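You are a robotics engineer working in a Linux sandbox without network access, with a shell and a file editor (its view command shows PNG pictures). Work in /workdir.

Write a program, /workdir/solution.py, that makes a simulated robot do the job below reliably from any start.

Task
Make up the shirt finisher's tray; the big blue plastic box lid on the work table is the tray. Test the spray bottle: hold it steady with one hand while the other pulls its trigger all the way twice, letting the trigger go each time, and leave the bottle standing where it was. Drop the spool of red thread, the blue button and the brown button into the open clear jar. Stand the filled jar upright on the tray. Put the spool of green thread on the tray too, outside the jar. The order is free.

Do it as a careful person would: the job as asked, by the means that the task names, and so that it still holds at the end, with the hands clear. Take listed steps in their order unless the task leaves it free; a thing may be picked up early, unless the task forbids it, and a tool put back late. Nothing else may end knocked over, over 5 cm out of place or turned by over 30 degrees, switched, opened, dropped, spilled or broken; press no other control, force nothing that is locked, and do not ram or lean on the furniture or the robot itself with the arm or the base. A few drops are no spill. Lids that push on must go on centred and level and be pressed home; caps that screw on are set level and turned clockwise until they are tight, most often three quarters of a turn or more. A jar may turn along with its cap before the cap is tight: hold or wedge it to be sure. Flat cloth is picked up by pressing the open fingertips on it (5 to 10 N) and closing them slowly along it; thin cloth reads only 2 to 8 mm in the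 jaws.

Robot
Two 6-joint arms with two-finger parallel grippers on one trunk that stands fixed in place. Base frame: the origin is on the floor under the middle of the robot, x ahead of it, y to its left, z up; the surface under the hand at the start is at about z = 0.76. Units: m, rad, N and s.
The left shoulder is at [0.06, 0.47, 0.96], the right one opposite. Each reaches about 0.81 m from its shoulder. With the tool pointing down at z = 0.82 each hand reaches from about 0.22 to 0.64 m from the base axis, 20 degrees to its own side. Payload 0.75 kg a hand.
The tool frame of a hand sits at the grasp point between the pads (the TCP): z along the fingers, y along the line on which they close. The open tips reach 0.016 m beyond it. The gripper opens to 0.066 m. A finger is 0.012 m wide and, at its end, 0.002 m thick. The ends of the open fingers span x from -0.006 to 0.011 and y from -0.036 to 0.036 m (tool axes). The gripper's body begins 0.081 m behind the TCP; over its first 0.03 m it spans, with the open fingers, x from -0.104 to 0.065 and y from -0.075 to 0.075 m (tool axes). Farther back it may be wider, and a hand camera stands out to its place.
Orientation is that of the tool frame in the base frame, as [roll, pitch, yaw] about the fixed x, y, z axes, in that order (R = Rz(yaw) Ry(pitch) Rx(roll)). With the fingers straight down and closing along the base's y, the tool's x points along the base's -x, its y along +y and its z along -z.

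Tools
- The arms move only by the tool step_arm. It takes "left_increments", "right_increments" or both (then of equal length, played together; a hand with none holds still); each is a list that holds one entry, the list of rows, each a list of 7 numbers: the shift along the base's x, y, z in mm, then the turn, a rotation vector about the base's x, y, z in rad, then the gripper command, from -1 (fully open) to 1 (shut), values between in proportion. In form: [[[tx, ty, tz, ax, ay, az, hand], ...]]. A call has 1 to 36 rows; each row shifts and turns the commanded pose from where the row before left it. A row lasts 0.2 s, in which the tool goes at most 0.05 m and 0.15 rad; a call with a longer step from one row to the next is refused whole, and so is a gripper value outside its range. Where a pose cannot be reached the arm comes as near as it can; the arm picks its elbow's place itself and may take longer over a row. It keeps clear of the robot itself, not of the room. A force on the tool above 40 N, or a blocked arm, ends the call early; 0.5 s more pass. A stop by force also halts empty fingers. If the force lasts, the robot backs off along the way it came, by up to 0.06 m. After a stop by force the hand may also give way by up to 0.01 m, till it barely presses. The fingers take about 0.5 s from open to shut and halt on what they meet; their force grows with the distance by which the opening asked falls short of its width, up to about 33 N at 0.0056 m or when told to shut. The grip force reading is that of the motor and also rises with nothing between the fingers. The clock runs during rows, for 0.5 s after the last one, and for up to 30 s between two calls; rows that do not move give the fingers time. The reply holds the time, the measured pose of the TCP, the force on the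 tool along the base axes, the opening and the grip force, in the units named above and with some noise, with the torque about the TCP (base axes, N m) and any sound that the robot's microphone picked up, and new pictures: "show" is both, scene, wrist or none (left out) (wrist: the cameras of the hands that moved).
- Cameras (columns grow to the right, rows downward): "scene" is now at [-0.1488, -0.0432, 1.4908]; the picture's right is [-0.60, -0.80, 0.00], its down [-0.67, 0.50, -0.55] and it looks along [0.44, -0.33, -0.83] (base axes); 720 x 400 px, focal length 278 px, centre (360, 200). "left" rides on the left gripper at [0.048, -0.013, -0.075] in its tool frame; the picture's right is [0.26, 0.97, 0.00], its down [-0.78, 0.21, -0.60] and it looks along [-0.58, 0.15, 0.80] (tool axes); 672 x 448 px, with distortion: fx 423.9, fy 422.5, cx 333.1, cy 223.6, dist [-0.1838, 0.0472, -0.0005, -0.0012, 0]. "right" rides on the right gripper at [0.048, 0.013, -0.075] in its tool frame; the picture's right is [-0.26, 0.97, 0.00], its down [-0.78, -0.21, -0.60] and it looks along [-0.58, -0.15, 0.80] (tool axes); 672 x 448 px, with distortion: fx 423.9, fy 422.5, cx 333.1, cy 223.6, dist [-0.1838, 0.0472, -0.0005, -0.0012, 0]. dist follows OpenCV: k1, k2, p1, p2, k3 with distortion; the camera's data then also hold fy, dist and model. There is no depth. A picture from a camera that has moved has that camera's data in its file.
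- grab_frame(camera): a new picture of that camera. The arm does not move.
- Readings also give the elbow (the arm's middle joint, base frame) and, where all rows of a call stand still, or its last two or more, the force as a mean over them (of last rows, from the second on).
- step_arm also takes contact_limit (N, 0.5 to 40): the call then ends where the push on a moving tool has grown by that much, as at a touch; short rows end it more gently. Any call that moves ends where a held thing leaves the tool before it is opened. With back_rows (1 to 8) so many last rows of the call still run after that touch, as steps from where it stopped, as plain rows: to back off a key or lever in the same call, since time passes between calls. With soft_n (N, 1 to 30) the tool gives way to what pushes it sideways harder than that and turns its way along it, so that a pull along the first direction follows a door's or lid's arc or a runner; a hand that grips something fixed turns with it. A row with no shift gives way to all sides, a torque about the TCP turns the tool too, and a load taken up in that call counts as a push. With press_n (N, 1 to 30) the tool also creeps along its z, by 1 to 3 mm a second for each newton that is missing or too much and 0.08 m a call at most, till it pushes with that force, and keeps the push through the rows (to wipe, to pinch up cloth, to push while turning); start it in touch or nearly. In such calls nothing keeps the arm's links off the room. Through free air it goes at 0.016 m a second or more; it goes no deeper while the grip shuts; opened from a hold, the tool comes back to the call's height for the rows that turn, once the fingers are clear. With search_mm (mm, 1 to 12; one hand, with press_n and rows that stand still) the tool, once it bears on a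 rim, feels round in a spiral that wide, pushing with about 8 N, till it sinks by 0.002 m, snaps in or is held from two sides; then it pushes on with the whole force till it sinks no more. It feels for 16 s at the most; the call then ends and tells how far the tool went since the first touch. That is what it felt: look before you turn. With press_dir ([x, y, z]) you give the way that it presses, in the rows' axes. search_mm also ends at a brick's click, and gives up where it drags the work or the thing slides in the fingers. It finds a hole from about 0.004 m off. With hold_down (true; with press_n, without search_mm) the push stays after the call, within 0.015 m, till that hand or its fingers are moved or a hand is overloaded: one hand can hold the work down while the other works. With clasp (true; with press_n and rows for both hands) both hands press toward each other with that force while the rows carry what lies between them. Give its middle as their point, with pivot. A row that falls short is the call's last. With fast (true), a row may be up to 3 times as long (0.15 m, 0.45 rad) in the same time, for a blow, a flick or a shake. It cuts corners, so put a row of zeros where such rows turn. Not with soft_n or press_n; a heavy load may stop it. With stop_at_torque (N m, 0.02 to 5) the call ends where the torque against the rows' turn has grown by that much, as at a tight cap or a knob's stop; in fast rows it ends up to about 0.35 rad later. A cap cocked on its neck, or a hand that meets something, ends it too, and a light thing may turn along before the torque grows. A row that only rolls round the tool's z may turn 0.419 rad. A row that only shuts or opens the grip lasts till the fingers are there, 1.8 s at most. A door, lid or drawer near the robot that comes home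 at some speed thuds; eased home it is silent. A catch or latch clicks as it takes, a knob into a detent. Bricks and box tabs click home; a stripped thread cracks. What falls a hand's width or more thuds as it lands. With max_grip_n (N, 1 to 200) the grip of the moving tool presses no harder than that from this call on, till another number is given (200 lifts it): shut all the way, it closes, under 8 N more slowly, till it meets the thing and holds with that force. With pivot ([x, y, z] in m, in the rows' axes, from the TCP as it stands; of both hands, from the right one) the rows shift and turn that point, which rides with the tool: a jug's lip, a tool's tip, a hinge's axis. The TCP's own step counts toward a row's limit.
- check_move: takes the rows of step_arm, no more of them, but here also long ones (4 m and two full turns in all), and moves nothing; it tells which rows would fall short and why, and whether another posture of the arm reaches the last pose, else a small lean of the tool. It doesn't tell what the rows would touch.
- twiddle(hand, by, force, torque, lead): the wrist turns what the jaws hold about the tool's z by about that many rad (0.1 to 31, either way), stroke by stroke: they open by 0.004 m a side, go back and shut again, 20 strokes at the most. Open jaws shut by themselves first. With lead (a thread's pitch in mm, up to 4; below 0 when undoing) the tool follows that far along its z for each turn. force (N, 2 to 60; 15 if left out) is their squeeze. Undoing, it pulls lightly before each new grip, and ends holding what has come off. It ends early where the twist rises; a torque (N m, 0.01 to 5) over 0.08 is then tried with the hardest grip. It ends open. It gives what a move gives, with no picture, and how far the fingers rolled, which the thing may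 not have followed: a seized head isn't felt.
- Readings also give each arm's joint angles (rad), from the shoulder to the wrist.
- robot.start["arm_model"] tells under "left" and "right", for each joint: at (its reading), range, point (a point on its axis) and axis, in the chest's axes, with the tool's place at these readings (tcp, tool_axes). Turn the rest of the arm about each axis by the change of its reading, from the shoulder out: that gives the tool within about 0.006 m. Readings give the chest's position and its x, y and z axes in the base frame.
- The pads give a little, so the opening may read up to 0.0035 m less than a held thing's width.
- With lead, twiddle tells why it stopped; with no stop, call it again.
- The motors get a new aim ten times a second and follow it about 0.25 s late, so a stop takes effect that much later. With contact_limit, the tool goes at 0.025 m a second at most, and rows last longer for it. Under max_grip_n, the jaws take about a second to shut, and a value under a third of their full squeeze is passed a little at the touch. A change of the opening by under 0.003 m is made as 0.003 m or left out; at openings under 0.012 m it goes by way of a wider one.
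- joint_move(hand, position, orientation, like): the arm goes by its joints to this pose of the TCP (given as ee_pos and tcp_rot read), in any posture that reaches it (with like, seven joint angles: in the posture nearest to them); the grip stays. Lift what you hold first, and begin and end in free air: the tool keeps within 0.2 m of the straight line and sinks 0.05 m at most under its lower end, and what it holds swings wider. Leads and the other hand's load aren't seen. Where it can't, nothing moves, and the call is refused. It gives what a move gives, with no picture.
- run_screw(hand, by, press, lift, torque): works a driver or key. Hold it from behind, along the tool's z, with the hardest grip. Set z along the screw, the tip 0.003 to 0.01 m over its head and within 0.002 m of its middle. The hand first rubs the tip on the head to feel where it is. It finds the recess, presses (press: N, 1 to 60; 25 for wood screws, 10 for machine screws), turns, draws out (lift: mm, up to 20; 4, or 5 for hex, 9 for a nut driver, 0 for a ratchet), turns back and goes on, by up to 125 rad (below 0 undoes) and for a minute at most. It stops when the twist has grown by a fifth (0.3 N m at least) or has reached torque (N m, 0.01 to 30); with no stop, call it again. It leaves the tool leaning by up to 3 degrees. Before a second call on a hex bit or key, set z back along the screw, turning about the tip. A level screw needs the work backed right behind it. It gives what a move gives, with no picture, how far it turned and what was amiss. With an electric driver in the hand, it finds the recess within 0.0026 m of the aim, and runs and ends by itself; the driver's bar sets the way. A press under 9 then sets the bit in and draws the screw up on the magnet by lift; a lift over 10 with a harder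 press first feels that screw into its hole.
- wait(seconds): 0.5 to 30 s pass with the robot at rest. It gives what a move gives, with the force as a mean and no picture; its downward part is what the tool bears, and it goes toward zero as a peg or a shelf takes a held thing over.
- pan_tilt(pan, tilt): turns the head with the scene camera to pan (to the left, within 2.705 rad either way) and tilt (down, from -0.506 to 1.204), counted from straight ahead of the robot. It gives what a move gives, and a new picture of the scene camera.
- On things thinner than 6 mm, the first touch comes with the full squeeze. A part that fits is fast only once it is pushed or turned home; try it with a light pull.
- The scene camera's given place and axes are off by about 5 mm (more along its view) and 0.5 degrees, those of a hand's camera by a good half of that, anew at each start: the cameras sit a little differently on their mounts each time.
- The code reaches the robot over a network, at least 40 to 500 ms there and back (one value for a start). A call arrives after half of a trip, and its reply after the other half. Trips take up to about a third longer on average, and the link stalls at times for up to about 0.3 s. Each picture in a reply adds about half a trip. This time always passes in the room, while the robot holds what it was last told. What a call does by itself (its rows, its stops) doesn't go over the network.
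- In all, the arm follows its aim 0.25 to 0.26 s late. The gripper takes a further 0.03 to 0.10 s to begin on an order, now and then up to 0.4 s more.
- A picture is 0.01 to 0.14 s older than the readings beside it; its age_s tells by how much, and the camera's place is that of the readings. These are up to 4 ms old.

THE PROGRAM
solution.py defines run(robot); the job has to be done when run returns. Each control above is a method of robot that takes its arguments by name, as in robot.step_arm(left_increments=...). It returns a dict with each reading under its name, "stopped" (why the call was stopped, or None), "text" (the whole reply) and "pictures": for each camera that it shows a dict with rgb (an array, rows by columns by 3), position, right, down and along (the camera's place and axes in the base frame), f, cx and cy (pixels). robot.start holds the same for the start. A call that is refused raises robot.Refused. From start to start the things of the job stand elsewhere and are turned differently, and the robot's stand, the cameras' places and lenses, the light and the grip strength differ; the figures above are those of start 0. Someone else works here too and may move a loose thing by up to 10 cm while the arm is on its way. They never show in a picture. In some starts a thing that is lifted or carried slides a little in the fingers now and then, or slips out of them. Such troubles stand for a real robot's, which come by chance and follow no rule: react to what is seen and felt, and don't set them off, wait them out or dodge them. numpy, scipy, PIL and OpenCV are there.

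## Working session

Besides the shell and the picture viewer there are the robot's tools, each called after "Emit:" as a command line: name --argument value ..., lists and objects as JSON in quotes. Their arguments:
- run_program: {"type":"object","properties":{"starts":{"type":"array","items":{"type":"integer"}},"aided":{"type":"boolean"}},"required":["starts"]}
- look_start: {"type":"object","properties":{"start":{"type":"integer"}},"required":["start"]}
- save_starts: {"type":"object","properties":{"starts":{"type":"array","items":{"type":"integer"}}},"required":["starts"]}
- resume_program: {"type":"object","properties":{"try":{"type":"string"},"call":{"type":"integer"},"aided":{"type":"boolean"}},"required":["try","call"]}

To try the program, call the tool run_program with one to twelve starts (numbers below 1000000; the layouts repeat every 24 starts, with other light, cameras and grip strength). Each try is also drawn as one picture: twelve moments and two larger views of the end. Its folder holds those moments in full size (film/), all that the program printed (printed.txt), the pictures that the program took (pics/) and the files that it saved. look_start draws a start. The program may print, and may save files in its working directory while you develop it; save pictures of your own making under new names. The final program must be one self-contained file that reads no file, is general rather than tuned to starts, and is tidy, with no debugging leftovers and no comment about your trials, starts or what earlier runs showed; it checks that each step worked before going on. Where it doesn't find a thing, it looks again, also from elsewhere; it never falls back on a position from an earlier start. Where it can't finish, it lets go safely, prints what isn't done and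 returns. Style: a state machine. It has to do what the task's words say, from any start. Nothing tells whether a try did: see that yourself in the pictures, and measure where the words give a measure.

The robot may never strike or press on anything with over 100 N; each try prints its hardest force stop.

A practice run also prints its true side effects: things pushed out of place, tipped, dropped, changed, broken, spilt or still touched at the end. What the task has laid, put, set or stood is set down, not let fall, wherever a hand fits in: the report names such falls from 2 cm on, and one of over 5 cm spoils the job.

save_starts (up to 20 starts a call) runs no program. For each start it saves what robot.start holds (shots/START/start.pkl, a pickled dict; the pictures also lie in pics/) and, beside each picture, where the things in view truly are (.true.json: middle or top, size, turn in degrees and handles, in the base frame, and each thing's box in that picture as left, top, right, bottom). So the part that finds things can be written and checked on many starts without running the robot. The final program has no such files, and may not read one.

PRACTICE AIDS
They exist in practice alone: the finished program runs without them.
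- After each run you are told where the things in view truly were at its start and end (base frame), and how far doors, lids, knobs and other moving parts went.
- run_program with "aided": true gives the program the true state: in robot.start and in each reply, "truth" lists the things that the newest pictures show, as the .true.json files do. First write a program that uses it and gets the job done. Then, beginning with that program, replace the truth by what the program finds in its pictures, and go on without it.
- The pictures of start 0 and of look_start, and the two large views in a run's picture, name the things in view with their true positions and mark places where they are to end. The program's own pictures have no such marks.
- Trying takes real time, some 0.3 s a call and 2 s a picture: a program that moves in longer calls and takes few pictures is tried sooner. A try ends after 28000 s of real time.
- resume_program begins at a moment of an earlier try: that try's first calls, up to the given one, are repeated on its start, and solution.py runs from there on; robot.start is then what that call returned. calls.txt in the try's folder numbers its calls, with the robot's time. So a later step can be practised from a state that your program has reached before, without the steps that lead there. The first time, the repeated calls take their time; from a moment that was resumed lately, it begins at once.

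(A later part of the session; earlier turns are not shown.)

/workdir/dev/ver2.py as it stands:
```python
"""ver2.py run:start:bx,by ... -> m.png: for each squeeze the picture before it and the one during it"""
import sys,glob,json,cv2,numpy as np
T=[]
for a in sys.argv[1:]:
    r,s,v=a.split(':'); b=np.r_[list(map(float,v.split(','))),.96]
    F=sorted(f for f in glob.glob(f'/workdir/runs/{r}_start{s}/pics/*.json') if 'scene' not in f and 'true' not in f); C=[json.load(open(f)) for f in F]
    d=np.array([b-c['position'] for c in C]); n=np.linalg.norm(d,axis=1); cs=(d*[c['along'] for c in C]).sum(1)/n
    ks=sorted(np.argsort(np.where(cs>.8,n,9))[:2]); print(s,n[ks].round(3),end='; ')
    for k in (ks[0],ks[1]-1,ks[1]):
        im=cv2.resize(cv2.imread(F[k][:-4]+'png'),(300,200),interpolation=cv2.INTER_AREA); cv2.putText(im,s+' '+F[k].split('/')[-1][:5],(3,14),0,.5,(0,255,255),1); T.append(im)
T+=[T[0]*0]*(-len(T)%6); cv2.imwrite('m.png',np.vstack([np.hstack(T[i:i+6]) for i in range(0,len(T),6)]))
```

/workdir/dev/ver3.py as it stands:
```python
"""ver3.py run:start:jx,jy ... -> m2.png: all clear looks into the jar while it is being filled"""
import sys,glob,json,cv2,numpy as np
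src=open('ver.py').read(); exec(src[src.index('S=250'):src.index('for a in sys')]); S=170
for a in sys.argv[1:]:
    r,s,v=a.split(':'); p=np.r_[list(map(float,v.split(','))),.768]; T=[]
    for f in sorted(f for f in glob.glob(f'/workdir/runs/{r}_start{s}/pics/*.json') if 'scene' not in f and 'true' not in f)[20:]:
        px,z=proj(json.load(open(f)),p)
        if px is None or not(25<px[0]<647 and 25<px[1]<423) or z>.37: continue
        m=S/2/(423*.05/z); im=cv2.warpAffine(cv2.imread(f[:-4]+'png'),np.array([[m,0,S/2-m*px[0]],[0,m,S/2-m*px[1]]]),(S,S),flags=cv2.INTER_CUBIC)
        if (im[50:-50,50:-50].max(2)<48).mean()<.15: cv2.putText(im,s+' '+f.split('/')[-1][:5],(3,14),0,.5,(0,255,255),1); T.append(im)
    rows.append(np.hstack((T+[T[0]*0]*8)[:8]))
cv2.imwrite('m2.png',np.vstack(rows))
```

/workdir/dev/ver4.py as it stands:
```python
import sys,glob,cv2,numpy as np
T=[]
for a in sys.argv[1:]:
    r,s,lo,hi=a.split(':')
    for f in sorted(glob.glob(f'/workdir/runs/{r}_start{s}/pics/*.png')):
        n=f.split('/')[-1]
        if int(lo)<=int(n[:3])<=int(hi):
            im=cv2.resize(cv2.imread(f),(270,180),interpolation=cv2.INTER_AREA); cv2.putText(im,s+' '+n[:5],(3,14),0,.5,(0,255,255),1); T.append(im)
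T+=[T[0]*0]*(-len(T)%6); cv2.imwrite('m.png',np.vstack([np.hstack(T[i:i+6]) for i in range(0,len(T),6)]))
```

View /workdir/dev/m.png

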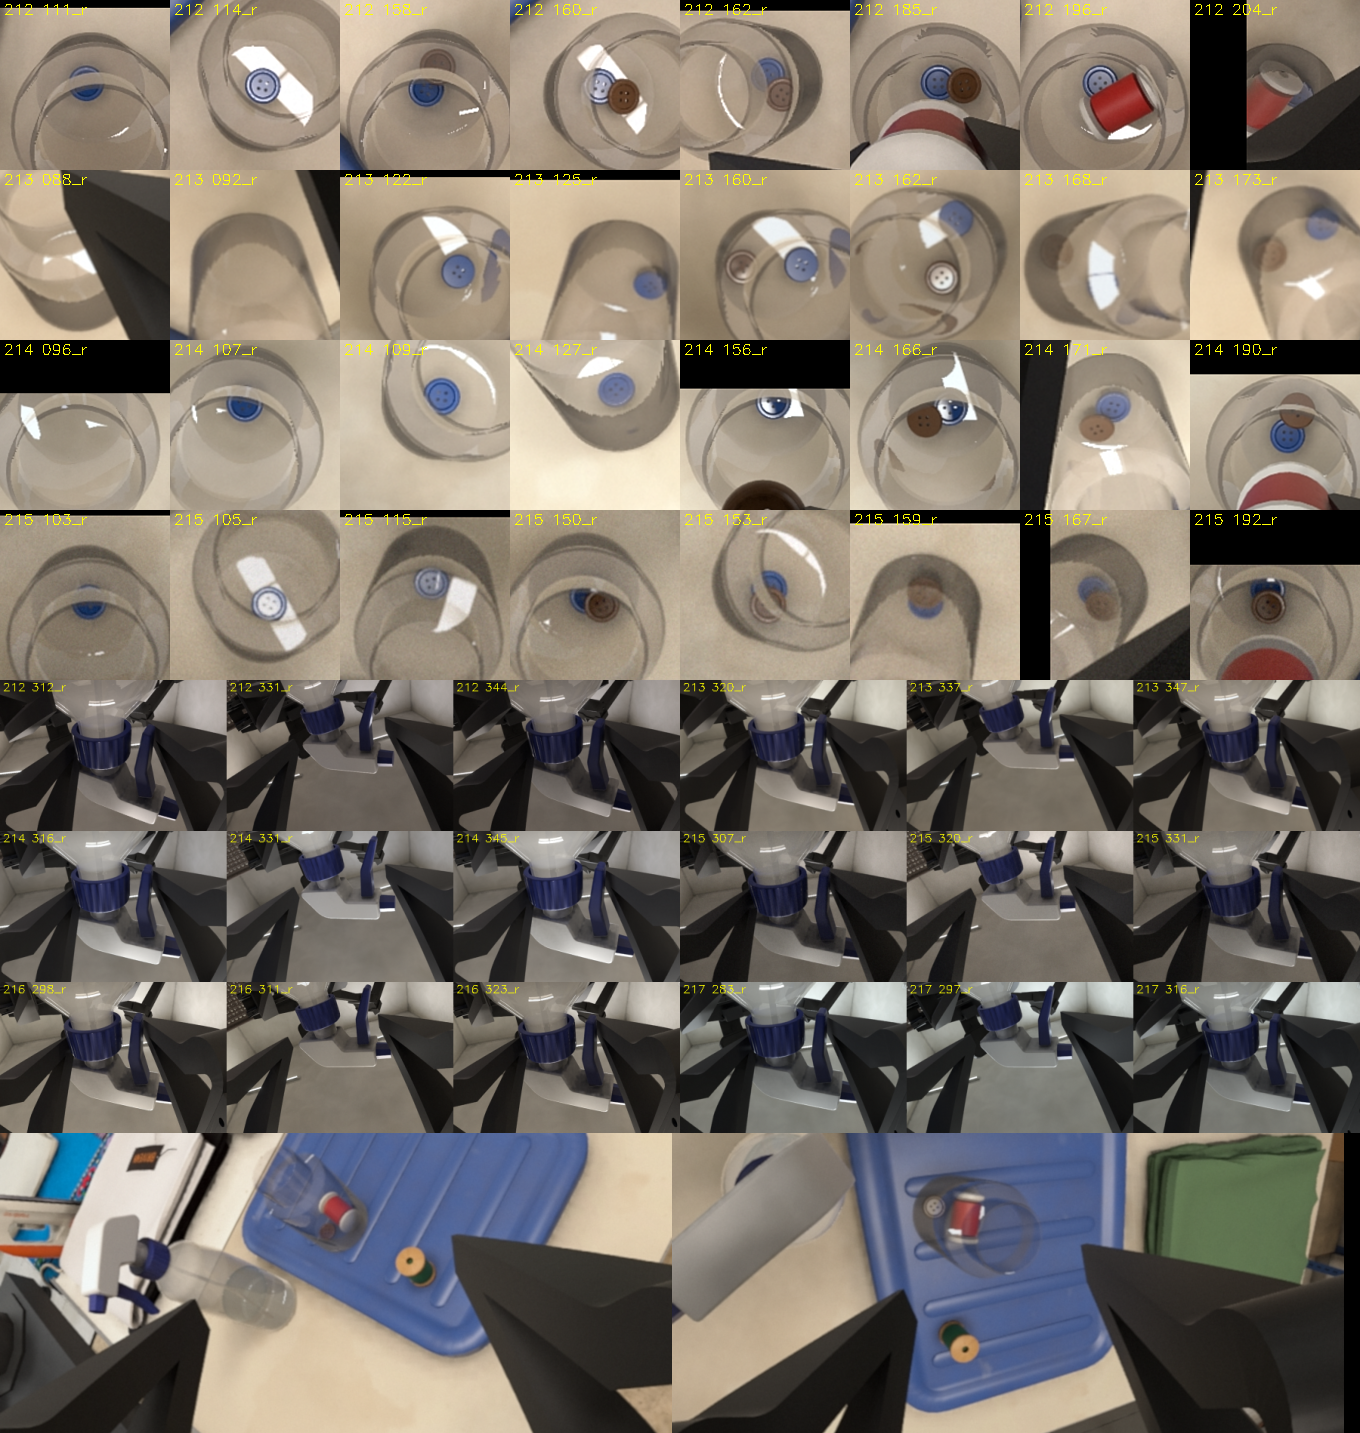

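Emit:
run_program --starts '[218,219,220,221,222,223]'

```text
start 218: the program ran to its end; ended at 675 s after 313 calls; force stops 0; side effects: none; picture: runs/030_start218/film.png
truly, at the start (base frame, m): spray bottle middle [0.41, -0.06, 0.86], turned 180.0 degrees; spray trigger middle [0.375, -0.079, 0.967], turned to -0.0 degrees (shut 0.0, open 20.0); thread spool middle [0.322, -0.096, 0.781], turned 85.0 degrees; pin jar middle [0.377, -0.197, 0.826], turned -59.0 degrees; button middle [0.331, -0.316, 0.762], turned -34.0 degrees; button middle [0.284, -0.324, 0.762], turned -12.0 degrees; box lid middle [0.6, -0.14, 0.772], turned -90.0 degrees; thread spool middle [0.289, -0.041, 0.781], turned 84.0 degrees; iron middle [0.3, 0.505, 0.867], turned -166.0 degrees; folded white shirt middle [0.417, 0.289, 0.795], its own corners (two of the hem, then the upper outer ends) [[0.585, 0.317, 0.792], [0.581, 0.262, 0.793], [0.52, 0.307, 0.791], [0.516, 0.264, 0.796]], the middle of its top edge [0.607, 0.287, 0.789], 26% lying open; stiff black shirt middle [0.458, 0.31, 0.779], turned -87.0 degrees; hang tag middle [0.516, 0.304, 0.803], its own corners [[0.55, 0.269, 0.8], [0.528, 0.351, 0.8], [0.483, 0.339, 0.803], [0.505, 0.257, 0.803]], 100% lying open; stiff black shirt middle [0.445, 0.278, 0.766], turned -89.0 degrees; spray head middle [0.398, -0.064, 0.892], turned 180.0 degrees
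truly, at the end (base frame, m): spray bottle middle [0.414, -0.057, 0.86], turned -179.0 degrees; spray trigger middle [0.379, -0.077, 0.967], turned to -0.0 degrees (shut 0.0, open 20.0); thread spool middle [0.539, -0.051, 0.798], turned 51.0 degrees; pin jar middle [0.538, -0.057, 0.845], turned -154.0 degrees; button middle [0.527, -0.074, 0.787], turned -103.0 degrees; box lid middle [0.6, -0.14, 0.772], turned -90.0 degrees; thread spool middle [0.527, -0.226, 0.801], turned 105.0 degrees; iron middle [0.3, 0.505, 0.867], turned -166.0 degrees; folded white shirt middle [0.417, 0.289, 0.795], its own corners (two of the hem, then the upper outer ends) [[0.585, 0.317, 0.792], [0.581, 0.262, 0.793], [0.52, 0.307, 0.791], [0.516, 0.264, 0.796]], the middle of its top edge [0.607, 0.287, 0.789], 26% lying open; stiff black shirt middle [0.458, 0.31, 0.779], turned -87.0 degrees; hang tag middle [0.516, 0.304, 0.803], its own corners [[0.55, 0.269, 0.8], [0.528, 0.351, 0.8], [0.483, 0.339, 0.803], [0.505, 0.257, 0.803]], 100% lying open; stiff black shirt middle [0.445, 0.278, 0.766], turned -89.0 degrees
truly, parts that move: spray trigger turns from 0 (shut) to 20 (open) degrees: -0 at the start, -0 to 20 on the way, -0 at the end; iron heat dial turns from 0 (shut) to 270 (open) degrees: 0 at the start, 0 to 0 on the way, 0 at the end
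The job is done.

start 219: the program ran to its end; ended at 663 s after 324 calls; force stops 0; side effects: none; picture: runs/030_start219/film.png
truly, at the start (base frame, m): spray bottle middle [0.41, -0.06, 0.86], turned -180.0 degrees; spray trigger middle [0.375, -0.079, 0.967], turned to -0.0 degrees (shut 0.0, open 20.0); thread spool middle [0.322, -0.216, 0.781], turned -41.0 degrees; pin jar middle [0.399, -0.273, 0.826], turned -70.0 degrees; button middle [0.293, -0.135, 0.762], turned -34.0 degrees; button middle [0.429, -0.354, 0.762], turned -2.0 degrees; box lid middle [0.6, -0.14, 0.772], turned -90.0 degrees; thread spool middle [0.297, -0.025, 0.781], turned 51.0 degrees; iron heat dial middle [0.307, 0.507, 0.853], turned to 0.0 degrees (shut 0.0, open 270.0); iron middle [0.3, 0.505, 0.867], turned -166.0 degrees; spray head middle [0.398, -0.064, 0.892], turned 180.0 degrees; folded white shirt middle [0.417, 0.29, 0.795], its own corners (two of the hem, then the upper outer ends) [[0.584, 0.317, 0.792], [0.581, 0.262, 0.793], [0.52, 0.307, 0.791], [0.516, 0.264, 0.796]], the middle of its top edge [0.606, 0.287, 0.789], 26% lying open; hang tag middle [0.516, 0.304, 0.803], its own corners [[0.55, 0.269, 0.8], [0.528, 0.351, 0.8], [0.483, 0.339, 0.803], [0.505, 0.257, 0.803]], 100% lying open; stiff black shirt middle [0.458, 0.31, 0.779], turned -87.0 degrees; stiff black shirt middle [0.445, 0.278, 0.766], turned -89.0 degrees; tag string middle [0.541, 0.247, 0.802]
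truly, at the end (base frame, m): spray bottle middle [0.413, -0.059, 0.86], turned -177.0 degrees; spray trigger middle [0.378, -0.08, 0.967], turned to -0.0 degrees (shut 0.0, open 20.0); thread spool middle [0.535, -0.103, 0.807], turned -37.0 degrees; pin jar middle [0.539, -0.108, 0.845], turned -82.0 degrees; box lid middle [0.6, -0.14, 0.772], turned -90.0 degrees; thread spool middle [0.524, -0.225, 0.801], turned 23.0 degrees; iron heat dial middle [0.307, 0.507, 0.853], turned to 0.0 degrees (shut 0.0, open 270.0); iron middle [0.3, 0.505, 0.867], turned -166.0 degrees; folded white shirt middle [0.417, 0.29, 0.795], its own corners (two of the hem, then the upper outer ends) [[0.584, 0.317, 0.792], [0.581, 0.262, 0.793], [0.52, 0.307, 0.791], [0.516, 0.264, 0.796]], the middle of its top edge [0.606, 0.287, 0.789], 26% lying open; stiff black shirt middle [0.458, 0.31, 0.779], turned -87.0 degrees; hang tag middle [0.516, 0.304, 0.803], its own corners [[0.55, 0.269, 0.8], [0.528, 0.351, 0.8], [0.483, 0.339, 0.803], [0.505, 0.257, 0.803]], 100% lying open; stiff black shirt middle [0.445, 0.278, 0.766], turned -89.0 degrees
truly, parts that move: spray trigger turns from 0 (shut) to 20 (open) degrees: -0 at the start, -0 to 20 on the way, -0 at the end; iron heat dial turns from 0 (shut) to 270 (open) degrees: 0 at the start, 0 to 0 on the way, 0 at the end
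green spool: it is no longer where it was
The job is done.

start 220: the program ran to its end; ended at 685 s after 347 calls; force stops 0; side effects: none; picture: runs/030_start220/film.png
truly, at the start (base frame, m): spray bottle middle [0.41, -0.06, 0.86], turned -180.0 degrees; spray trigger middle [0.375, -0.079, 0.967], turned to -0.0 degrees (shut 0.0, open 20.0); thread spool middle [0.32, -0.089, 0.781], turned -151.0 degrees; pin jar middle [0.411, -0.178, 0.826], turned -141.0 degrees; button middle [0.281, -0.22, 0.762], turned -70.0 degrees; button middle [0.355, -0.301, 0.762], turned -34.0 degrees; box lid middle [0.617, -0.213, 0.772], turned -89.0 degrees; thread spool middle [0.257, -0.11, 0.781], turned 122.0 degrees; spray head middle [0.398, -0.064, 0.892], turned 180.0 degrees; cloth offcut middle [0.249, 0.147, 0.761], its own corners [[0.234, 0.176, 0.76], [0.227, 0.093, 0.76], [0.269, 0.107, 0.761], [0.264, 0.207, 0.761]], 100% lying open; folded white shirt middle [0.417, 0.29, 0.795], its own corners (two of the hem, then the upper outer ends) [[0.584, 0.317, 0.792], [0.581, 0.262, 0.793], [0.52, 0.307, 0.791], [0.516, 0.264, 0.796]], the middle of its top edge [0.606, 0.287, 0.789], 26% lying open; stiff black shirt middle [0.445, 0.278, 0.766], turned -89.0 degrees; tag string middle [0.541, 0.247, 0.802]; stiff black shirt middle [0.458, 0.31, 0.779], turned -87.0 degrees
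truly, at the end (base frame, m): spray bottle middle [0.415, -0.063, 0.86], turned -169.0 degrees; spray trigger middle [0.384, -0.089, 0.967], turned to -0.0 degrees (shut 0.0, open 20.0); thread spool middle [0.561, -0.124, 0.8], turned -12.0 degrees; pin jar middle [0.557, -0.128, 0.845], turned 158.0 degrees; button middle [0.557, -0.127, 0.785], turned -136.0 degrees; button middle [0.565, -0.11, 0.787], turned -25.0 degrees; box lid middle [0.617, -0.213, 0.772], turned -89.0 degrees; thread spool middle [0.542, -0.242, 0.801], turned 151.0 degrees; iron heat dial middle [0.307, 0.507, 0.853], turned to 0.0 degrees (shut 0.0, open 270.0); iron middle [0.3, 0.505, 0.867], turned -166.0 degrees; folded white shirt middle [0.417, 0.29, 0.795], its own corners (two of the hem, then the upper outer ends) [[0.584, 0.317, 0.792], [0.581, 0.262, 0.793], [0.52, 0.307, 0.791], [0.516, 0.264, 0.796]], the middle of its top edge [0.606, 0.287, 0.789], 26% lying open; stiff black shirt middle [0.458, 0.31, 0.779], turned -87.0 degrees; hang tag middle [0.516, 0.304, 0.803], its own corners [[0.55, 0.269, 0.8], [0.528, 0.351, 0.8], [0.483, 0.339, 0.803], [0.505, 0.257, 0.803]], 100% lying open; stiff black shirt middle [0.445, 0.278, 0.766], turned -89.0 degrees
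truly, parts that move: spray trigger turns from 0 (shut) to 20 (open) degrees: -0 at the start, -0 to 20 on the way, -0 at the end; iron heat dial turns from 0 (shut) to 270 (open) degrees: 0 at the start, 0 to 0 on the way, 0 at the end
brown button: the right arm stopped in row 9 (right hand): the held thing left the tool; the commanded pose is now the measured one
The job is done.

start 221: the program ran to its end; ended at 925 s after 400 calls; force stops 0; side effects: none; picture: runs/030_start221/film.png
truly, at the start (base frame, m): spray bottle middle [0.41, -0.11, 0.86], turned 180.0 degrees; spray trigger middle [0.375, -0.129, 0.967], turned to -0.0 degrees (shut 0.0, open 20.0); thread spool middle [0.298, -0.207, 0.781], turned -5.0 degrees; pin jar middle [0.393, -0.235, 0.826], turned -105.0 degrees; button middle [0.39, -0.329, 0.762], turned 147.0 degrees; box lid middle [0.6, -0.19, 0.772], turned -90.0 degrees; thread spool middle [0.377, -0.037, 0.781], turned -147.0 degrees; spray head middle [0.398, -0.114, 0.892], turned 180.0 degrees; iron heat dial middle [0.307, 0.457, 0.853], turned to 0.0 degrees (shut 0.0, open 270.0); iron middle [0.3, 0.455, 0.867], turned -166.0 degrees; folded white shirt middle [0.417, 0.239, 0.795], its own corners (two of the hem, then the upper outer ends) [[0.585, 0.267, 0.792], [0.581, 0.212, 0.793], [0.52, 0.257, 0.791], [0.516, 0.214, 0.796]], the middle of its top edge [0.607, 0.237, 0.789], 26% lying open; hang tag middle [0.516, 0.254, 0.803], its own corners [[0.55, 0.219, 0.8], [0.528, 0.301, 0.8], [0.483, 0.289, 0.803], [0.505, 0.207, 0.803]], 100% lying open; stiff black shirt middle [0.458, 0.26, 0.779], turned -87.0 degrees
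truly, at the end (base frame, m): spray bottle middle [0.419, -0.107, 0.86], turned -178.0 degrees; spray trigger middle [0.384, -0.127, 0.967], turned to -0.0 degrees (shut 0.0, open 20.0); thread spool middle [0.538, -0.151, 0.808], turned -18.0 degrees; pin jar middle [0.54, -0.158, 0.845], turned 164.0 degrees; button middle [0.553, -0.173, 0.785], turned 20.0 degrees; box lid middle [0.6, -0.19, 0.772], turned -90.0 degrees; thread spool middle [0.525, -0.272, 0.801], turned -147.0 degrees; iron heat dial middle [0.307, 0.457, 0.853], turned to 0.0 degrees (shut 0.0, open 270.0); iron middle [0.3, 0.455, 0.867], turned -166.0 degrees; spray head middle [0.407, -0.112, 0.892], turned -178.0 degrees; folded white shirt middle [0.417, 0.239, 0.795], its own corners (two of the hem, then the upper outer ends) [[0.585, 0.267, 0.792], [0.581, 0.212, 0.793], [0.52, 0.257, 0.791], [0.516, 0.214, 0.796]], the middle of its top edge [0.607, 0.237, 0.789], 26% lying open
truly, parts that move: spray trigger turns from 0 (shut) to 20 (open) degrees: -0 at the start, -0 to 20 on the way, -0 at the end; iron heat dial turns from 0 (shut) to 270 (open) degrees: 0 at the start, 0 to 0 on the way, 0 at the end
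red spool: it is no longer where it was
spray test: the trigger is not where it should be
The job is done.

start 222: the program ran to its end; ended at 714 s after 328 calls; force stops 0; side effects: none; picture: runs/030_start222/film.png
truly, at the start (base frame, m): spray bottle middle [0.41, -0.06, 0.86], turned 180.0 degrees; spray trigger middle [0.375, -0.079, 0.967], turned to -0.0 degrees (shut 0.0, open 20.0); thread spool middle [0.256, -0.132, 0.781], turned -83.0 degrees; pin jar middle [0.378, -0.162, 0.826], turned 2.0 degrees; button middle [0.266, -0.163, 0.762], turned -6.0 degrees; button middle [0.342, -0.227, 0.762], turned 71.0 degrees; box lid middle [0.609, -0.152, 0.772], turned -94.0 degrees; thread spool middle [0.247, -0.05, 0.781], turned -31.0 degrees; spray head middle [0.398, -0.064, 0.892], turned 180.0 degrees; cloth offcut middle [0.249, 0.147, 0.761], its own corners [[0.234, 0.176, 0.76], [0.227, 0.093, 0.76], [0.269, 0.107, 0.761], [0.264, 0.207, 0.761]], 100% lying open; folded white shirt middle [0.417, 0.289, 0.795], its own corners (two of the hem, then the upper outer ends) [[0.585, 0.317, 0.792], [0.581, 0.262, 0.793], [0.52, 0.307, 0.791], [0.516, 0.264, 0.796]], the middle of its top edge [0.607, 0.287, 0.789], 26% lying open; stiff black shirt middle [0.445, 0.278, 0.766], turned -89.0 degrees
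truly, at the end (base frame, m): spray bottle middle [0.415, -0.059, 0.86], turned -172.0 degrees; spray trigger middle [0.383, -0.083, 0.967], turned to -0.0 degrees (shut 0.0, open 20.0); thread spool middle [0.559, -0.068, 0.798], turned -72.0 degrees; pin jar middle [0.557, -0.062, 0.845], turned -81.0 degrees; button middle [0.562, -0.061, 0.785], turned -173.0 degrees; button middle [0.564, -0.087, 0.794], turned -155.0 degrees; box lid middle [0.609, -0.152, 0.772], turned -94.0 degrees; thread spool middle [0.534, -0.175, 0.801], turned -108.0 degrees; iron heat dial middle [0.307, 0.507, 0.853], turned to 0.0 degrees (shut 0.0, open 270.0); iron middle [0.3, 0.505, 0.867], turned -166.0 degrees; folded white shirt middle [0.417, 0.289, 0.795], its own corners (two of the hem, then the upper outer ends) [[0.585, 0.317, 0.792], [0.581, 0.262, 0.793], [0.52, 0.307, 0.791], [0.516, 0.264, 0.796]], the middle of its top edge [0.607, 0.287, 0.789], 26% lying open; stiff black shirt middle [0.458, 0.31, 0.779], turned -87.0 degrees; hang tag middle [0.516, 0.304, 0.803], its own corners [[0.55, 0.269, 0.8], [0.528, 0.351, 0.8], [0.483, 0.339, 0.803], [0.505, 0.257, 0.803]], 100% lying open
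truly, parts that move: spray trigger turns from 0 (shut) to 20 (open) degrees: -0 at the start, -0 to 20 on the way, -0 at the end; iron heat dial turns from 0 (shut) to 270 (open) degrees: 0 at the start, 0 to 0 on the way, 0 at the end
The job is done.

start 223: the program ran to its end; ended at 659 s after 332 calls; force stops 0; side effects: none; picture: runs/030_start223/film.png
truly, at the start (base frame, m): spray bottle middle [0.41, -0.06, 0.86], turned 180.0 degrees; spray trigger middle [0.375, -0.079, 0.967], turned to -0.0 degrees (shut 0.0, open 20.0); thread spool middle [0.313, -0.146, 0.781], turned -45.0 degrees; pin jar middle [0.389, -0.176, 0.826], turned -6.0 degrees; button middle [0.28, -0.1, 0.762], turned 8.0 degrees; button middle [0.254, -0.264, 0.762], turned 127.0 degrees; box lid middle [0.6, -0.14, 0.772], turned -90.0 degrees; thread spool middle [0.256, -0.022, 0.781], turned 15.0 degrees; spray head middle [0.398, -0.064, 0.892], turned 180.0 degrees; cloth offcut middle [0.249, 0.147, 0.761], its own corners [[0.234, 0.176, 0.76], [0.227, 0.093, 0.76], [0.269, 0.107, 0.761], [0.264, 0.207, 0.761]], 100% lying open; folded white shirt middle [0.417, 0.289, 0.795], its own corners (two of the hem, then the upper outer ends) [[0.585, 0.317, 0.792], [0.581, 0.262, 0.793], [0.52, 0.307, 0.791], [0.516, 0.264, 0.796]], the middle of its top edge [0.607, 0.287, 0.789], 26% lying open; stiff black shirt middle [0.445, 0.278, 0.766], turned -89.0 degrees; tag string middle [0.541, 0.247, 0.802]
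truly, at the end (base frame, m): spray bottle middle [0.419, -0.054, 0.86], turned -179.0 degrees; spray trigger middle [0.384, -0.074, 0.967], turned to -0.0 degrees (shut 0.0, open 20.0); pin jar middle [0.537, -0.058, 0.845], turned -73.0 degrees; box lid middle [0.6, -0.14, 0.772], turned -90.0 degrees; thread spool middle [0.526, -0.169, 0.801], turned -45.0 degrees; iron middle [0.3, 0.505, 0.867], turned -166.0 degrees; folded white shirt middle [0.417, 0.289, 0.795], its own corners (two of the hem, then the upper outer ends) [[0.585, 0.317, 0.792], [0.581, 0.262, 0.793], [0.52, 0.307, 0.791], [0.516, 0.264, 0.796]], the middle of its top edge [0.607, 0.287, 0.789], 26% lying open; stiff black shirt middle [0.458, 0.31, 0.779], turned -87.0 degrees; hang tag middle [0.516, 0.304, 0.803], its own corners [[0.55, 0.269, 0.8], [0.528, 0.351, 0.8], [0.483, 0.339, 0.803], [0.505, 0.257, 0.803]], 100% lying open; stiff black shirt middle [0.445, 0.278, 0.766], turned -89.0 degrees
truly, parts that move: spray trigger turns from 0 (shut) to 20 (open) degrees: -0 at the start, -0 to 20 on the way, -0 at the end; iron heat dial turns from 0 (shut) to 270 (open) degrees: 0 at the start, 0 to 0 on the way, 0 at the end
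The job is done.
```

```bash
cd /workdir/dev; python3 ver3.py 030:218:.377,-.197 030:219:.399,-.273 030:221:.393,-.235 030:223:.389,-.176; python3 ver2.py 030:218:.41,-.06 030:219:.41,-.06 030:220:.41,-.06 030:221:.41,-.11 030:222:.41,-.06 030:223:.41,-.06; python3 - <<'E'
import cv2,numpy as np,glob
a=cv2.imread('m2.png'); b=cv2.imread('m.png'); b=cv2.resize(b,(a.shape[1],b.shape[0]*a.shape[1]//b.shape[1]),interpolation=cv2.INTER_AREA)
F=sorted(glob.glob('../runs/030_start223/pics/*.png')); c=np.hstack([cv2.imread(F[-1]),cv2.imread(F[-10]),np.zeros((448,16,3),np.uint8)])[:300]
cv2.imwrite('m.png',np.vstack([a,b,c]))
E
cmp ../solution.py ../runs/030_start223/solution.py && cmp ../solution.py ../runs/027_start200/solution.py && echo same file
```

```text
218 [0.097 0.097]; 219 [0.096 0.098]; 220 [0.096 0.096]; 221 [0.099 0.098]; 222 [0.096 0.095]; 223 [0.096 0.097]; same file
```

View /workdir/dev/m.png

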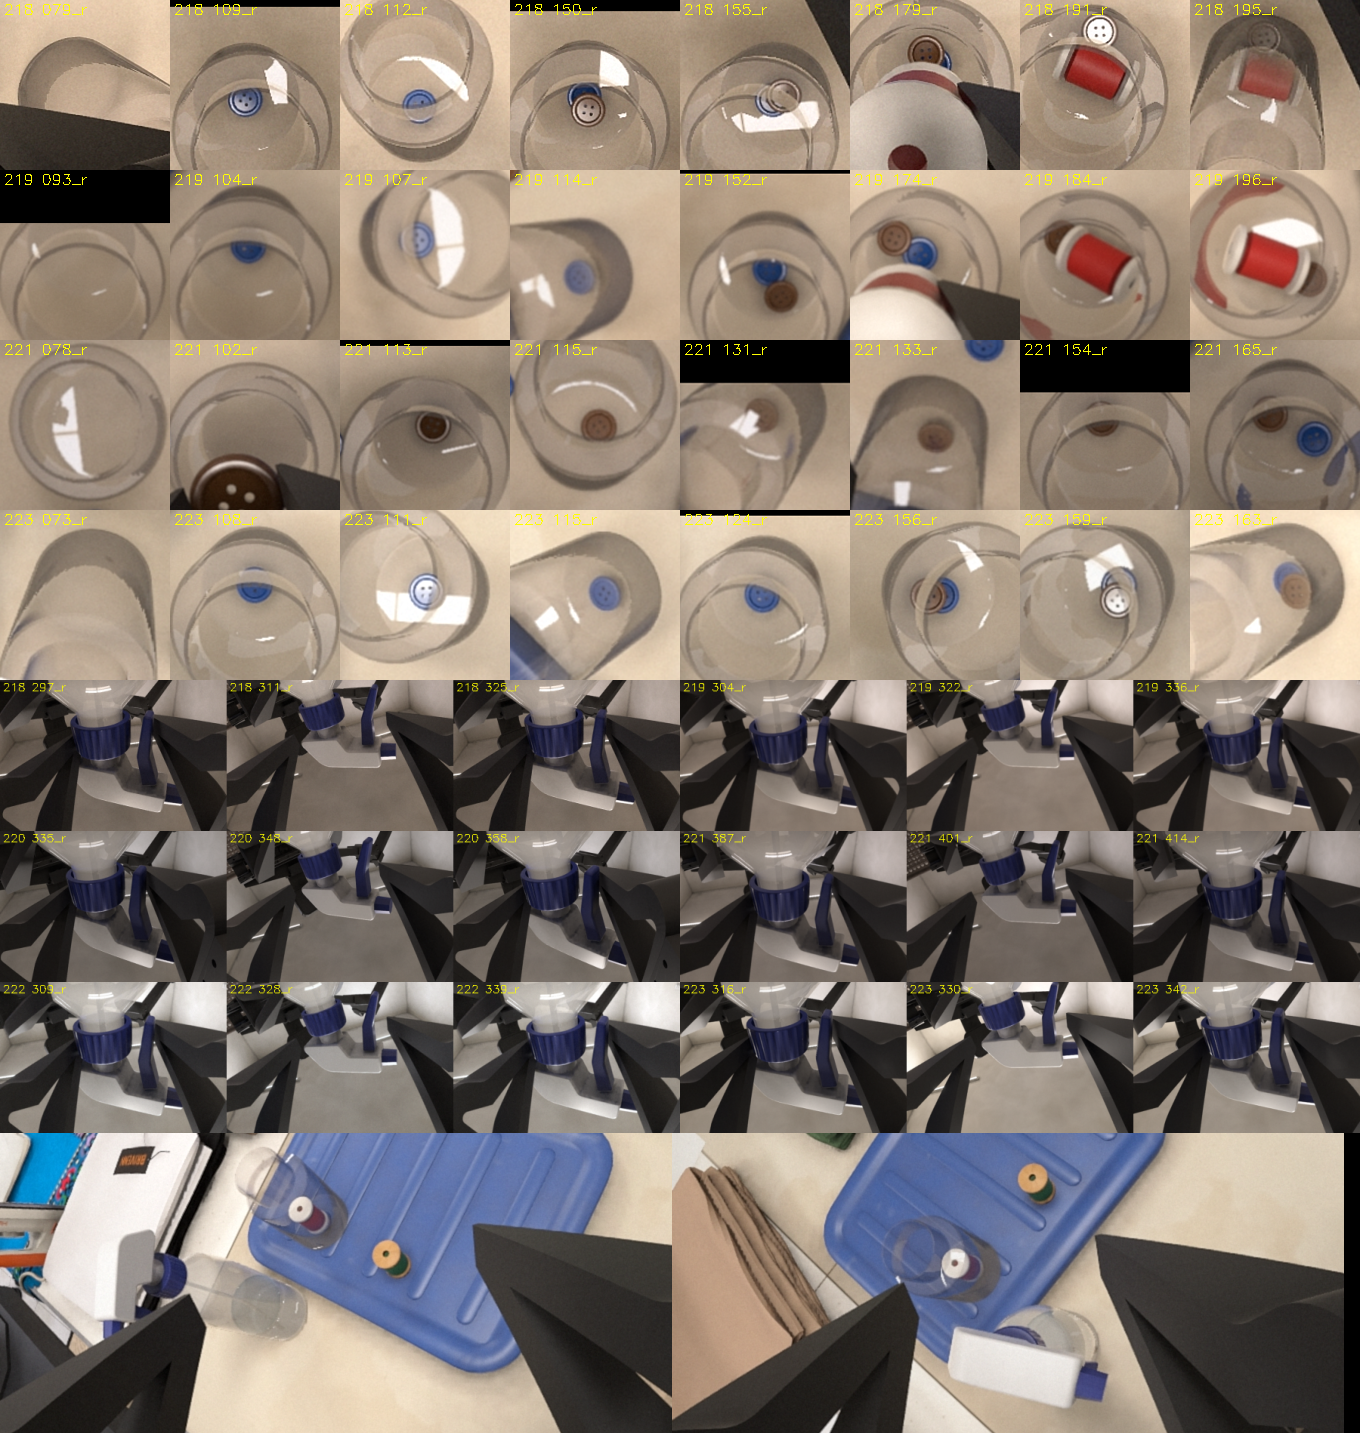

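```bash
cd /workdir/dev; sed -i 's/(270,180)/(222,148)/' ver4.py; python3 ver4.py 030:220:118:170 030:221:315:388; cat ../runs/0{27,28,29,30}_start*/printed.txt | sed 's/^[a-z ]*: //' | cut -c1-80 | sort | uniq -c
```

```text
     24 The job is done.
      7 it is no longer where it was
      1 the right arm stopped in row 9 (right hand): the held thing left the tool; the c
      2 the right hand touched something on its way
      2 the trigger is not where it should be
```

View /workdir/dev/m.png

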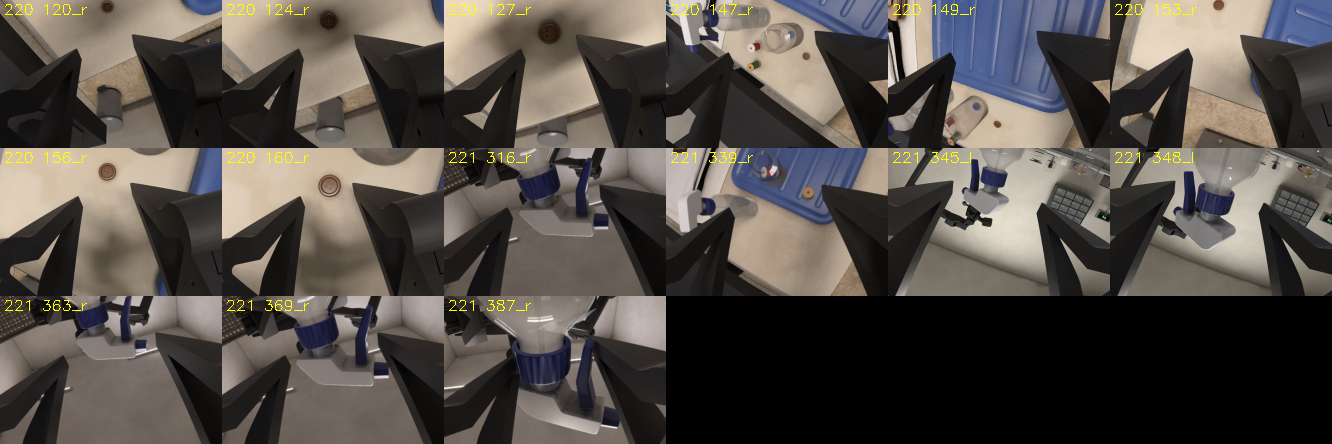

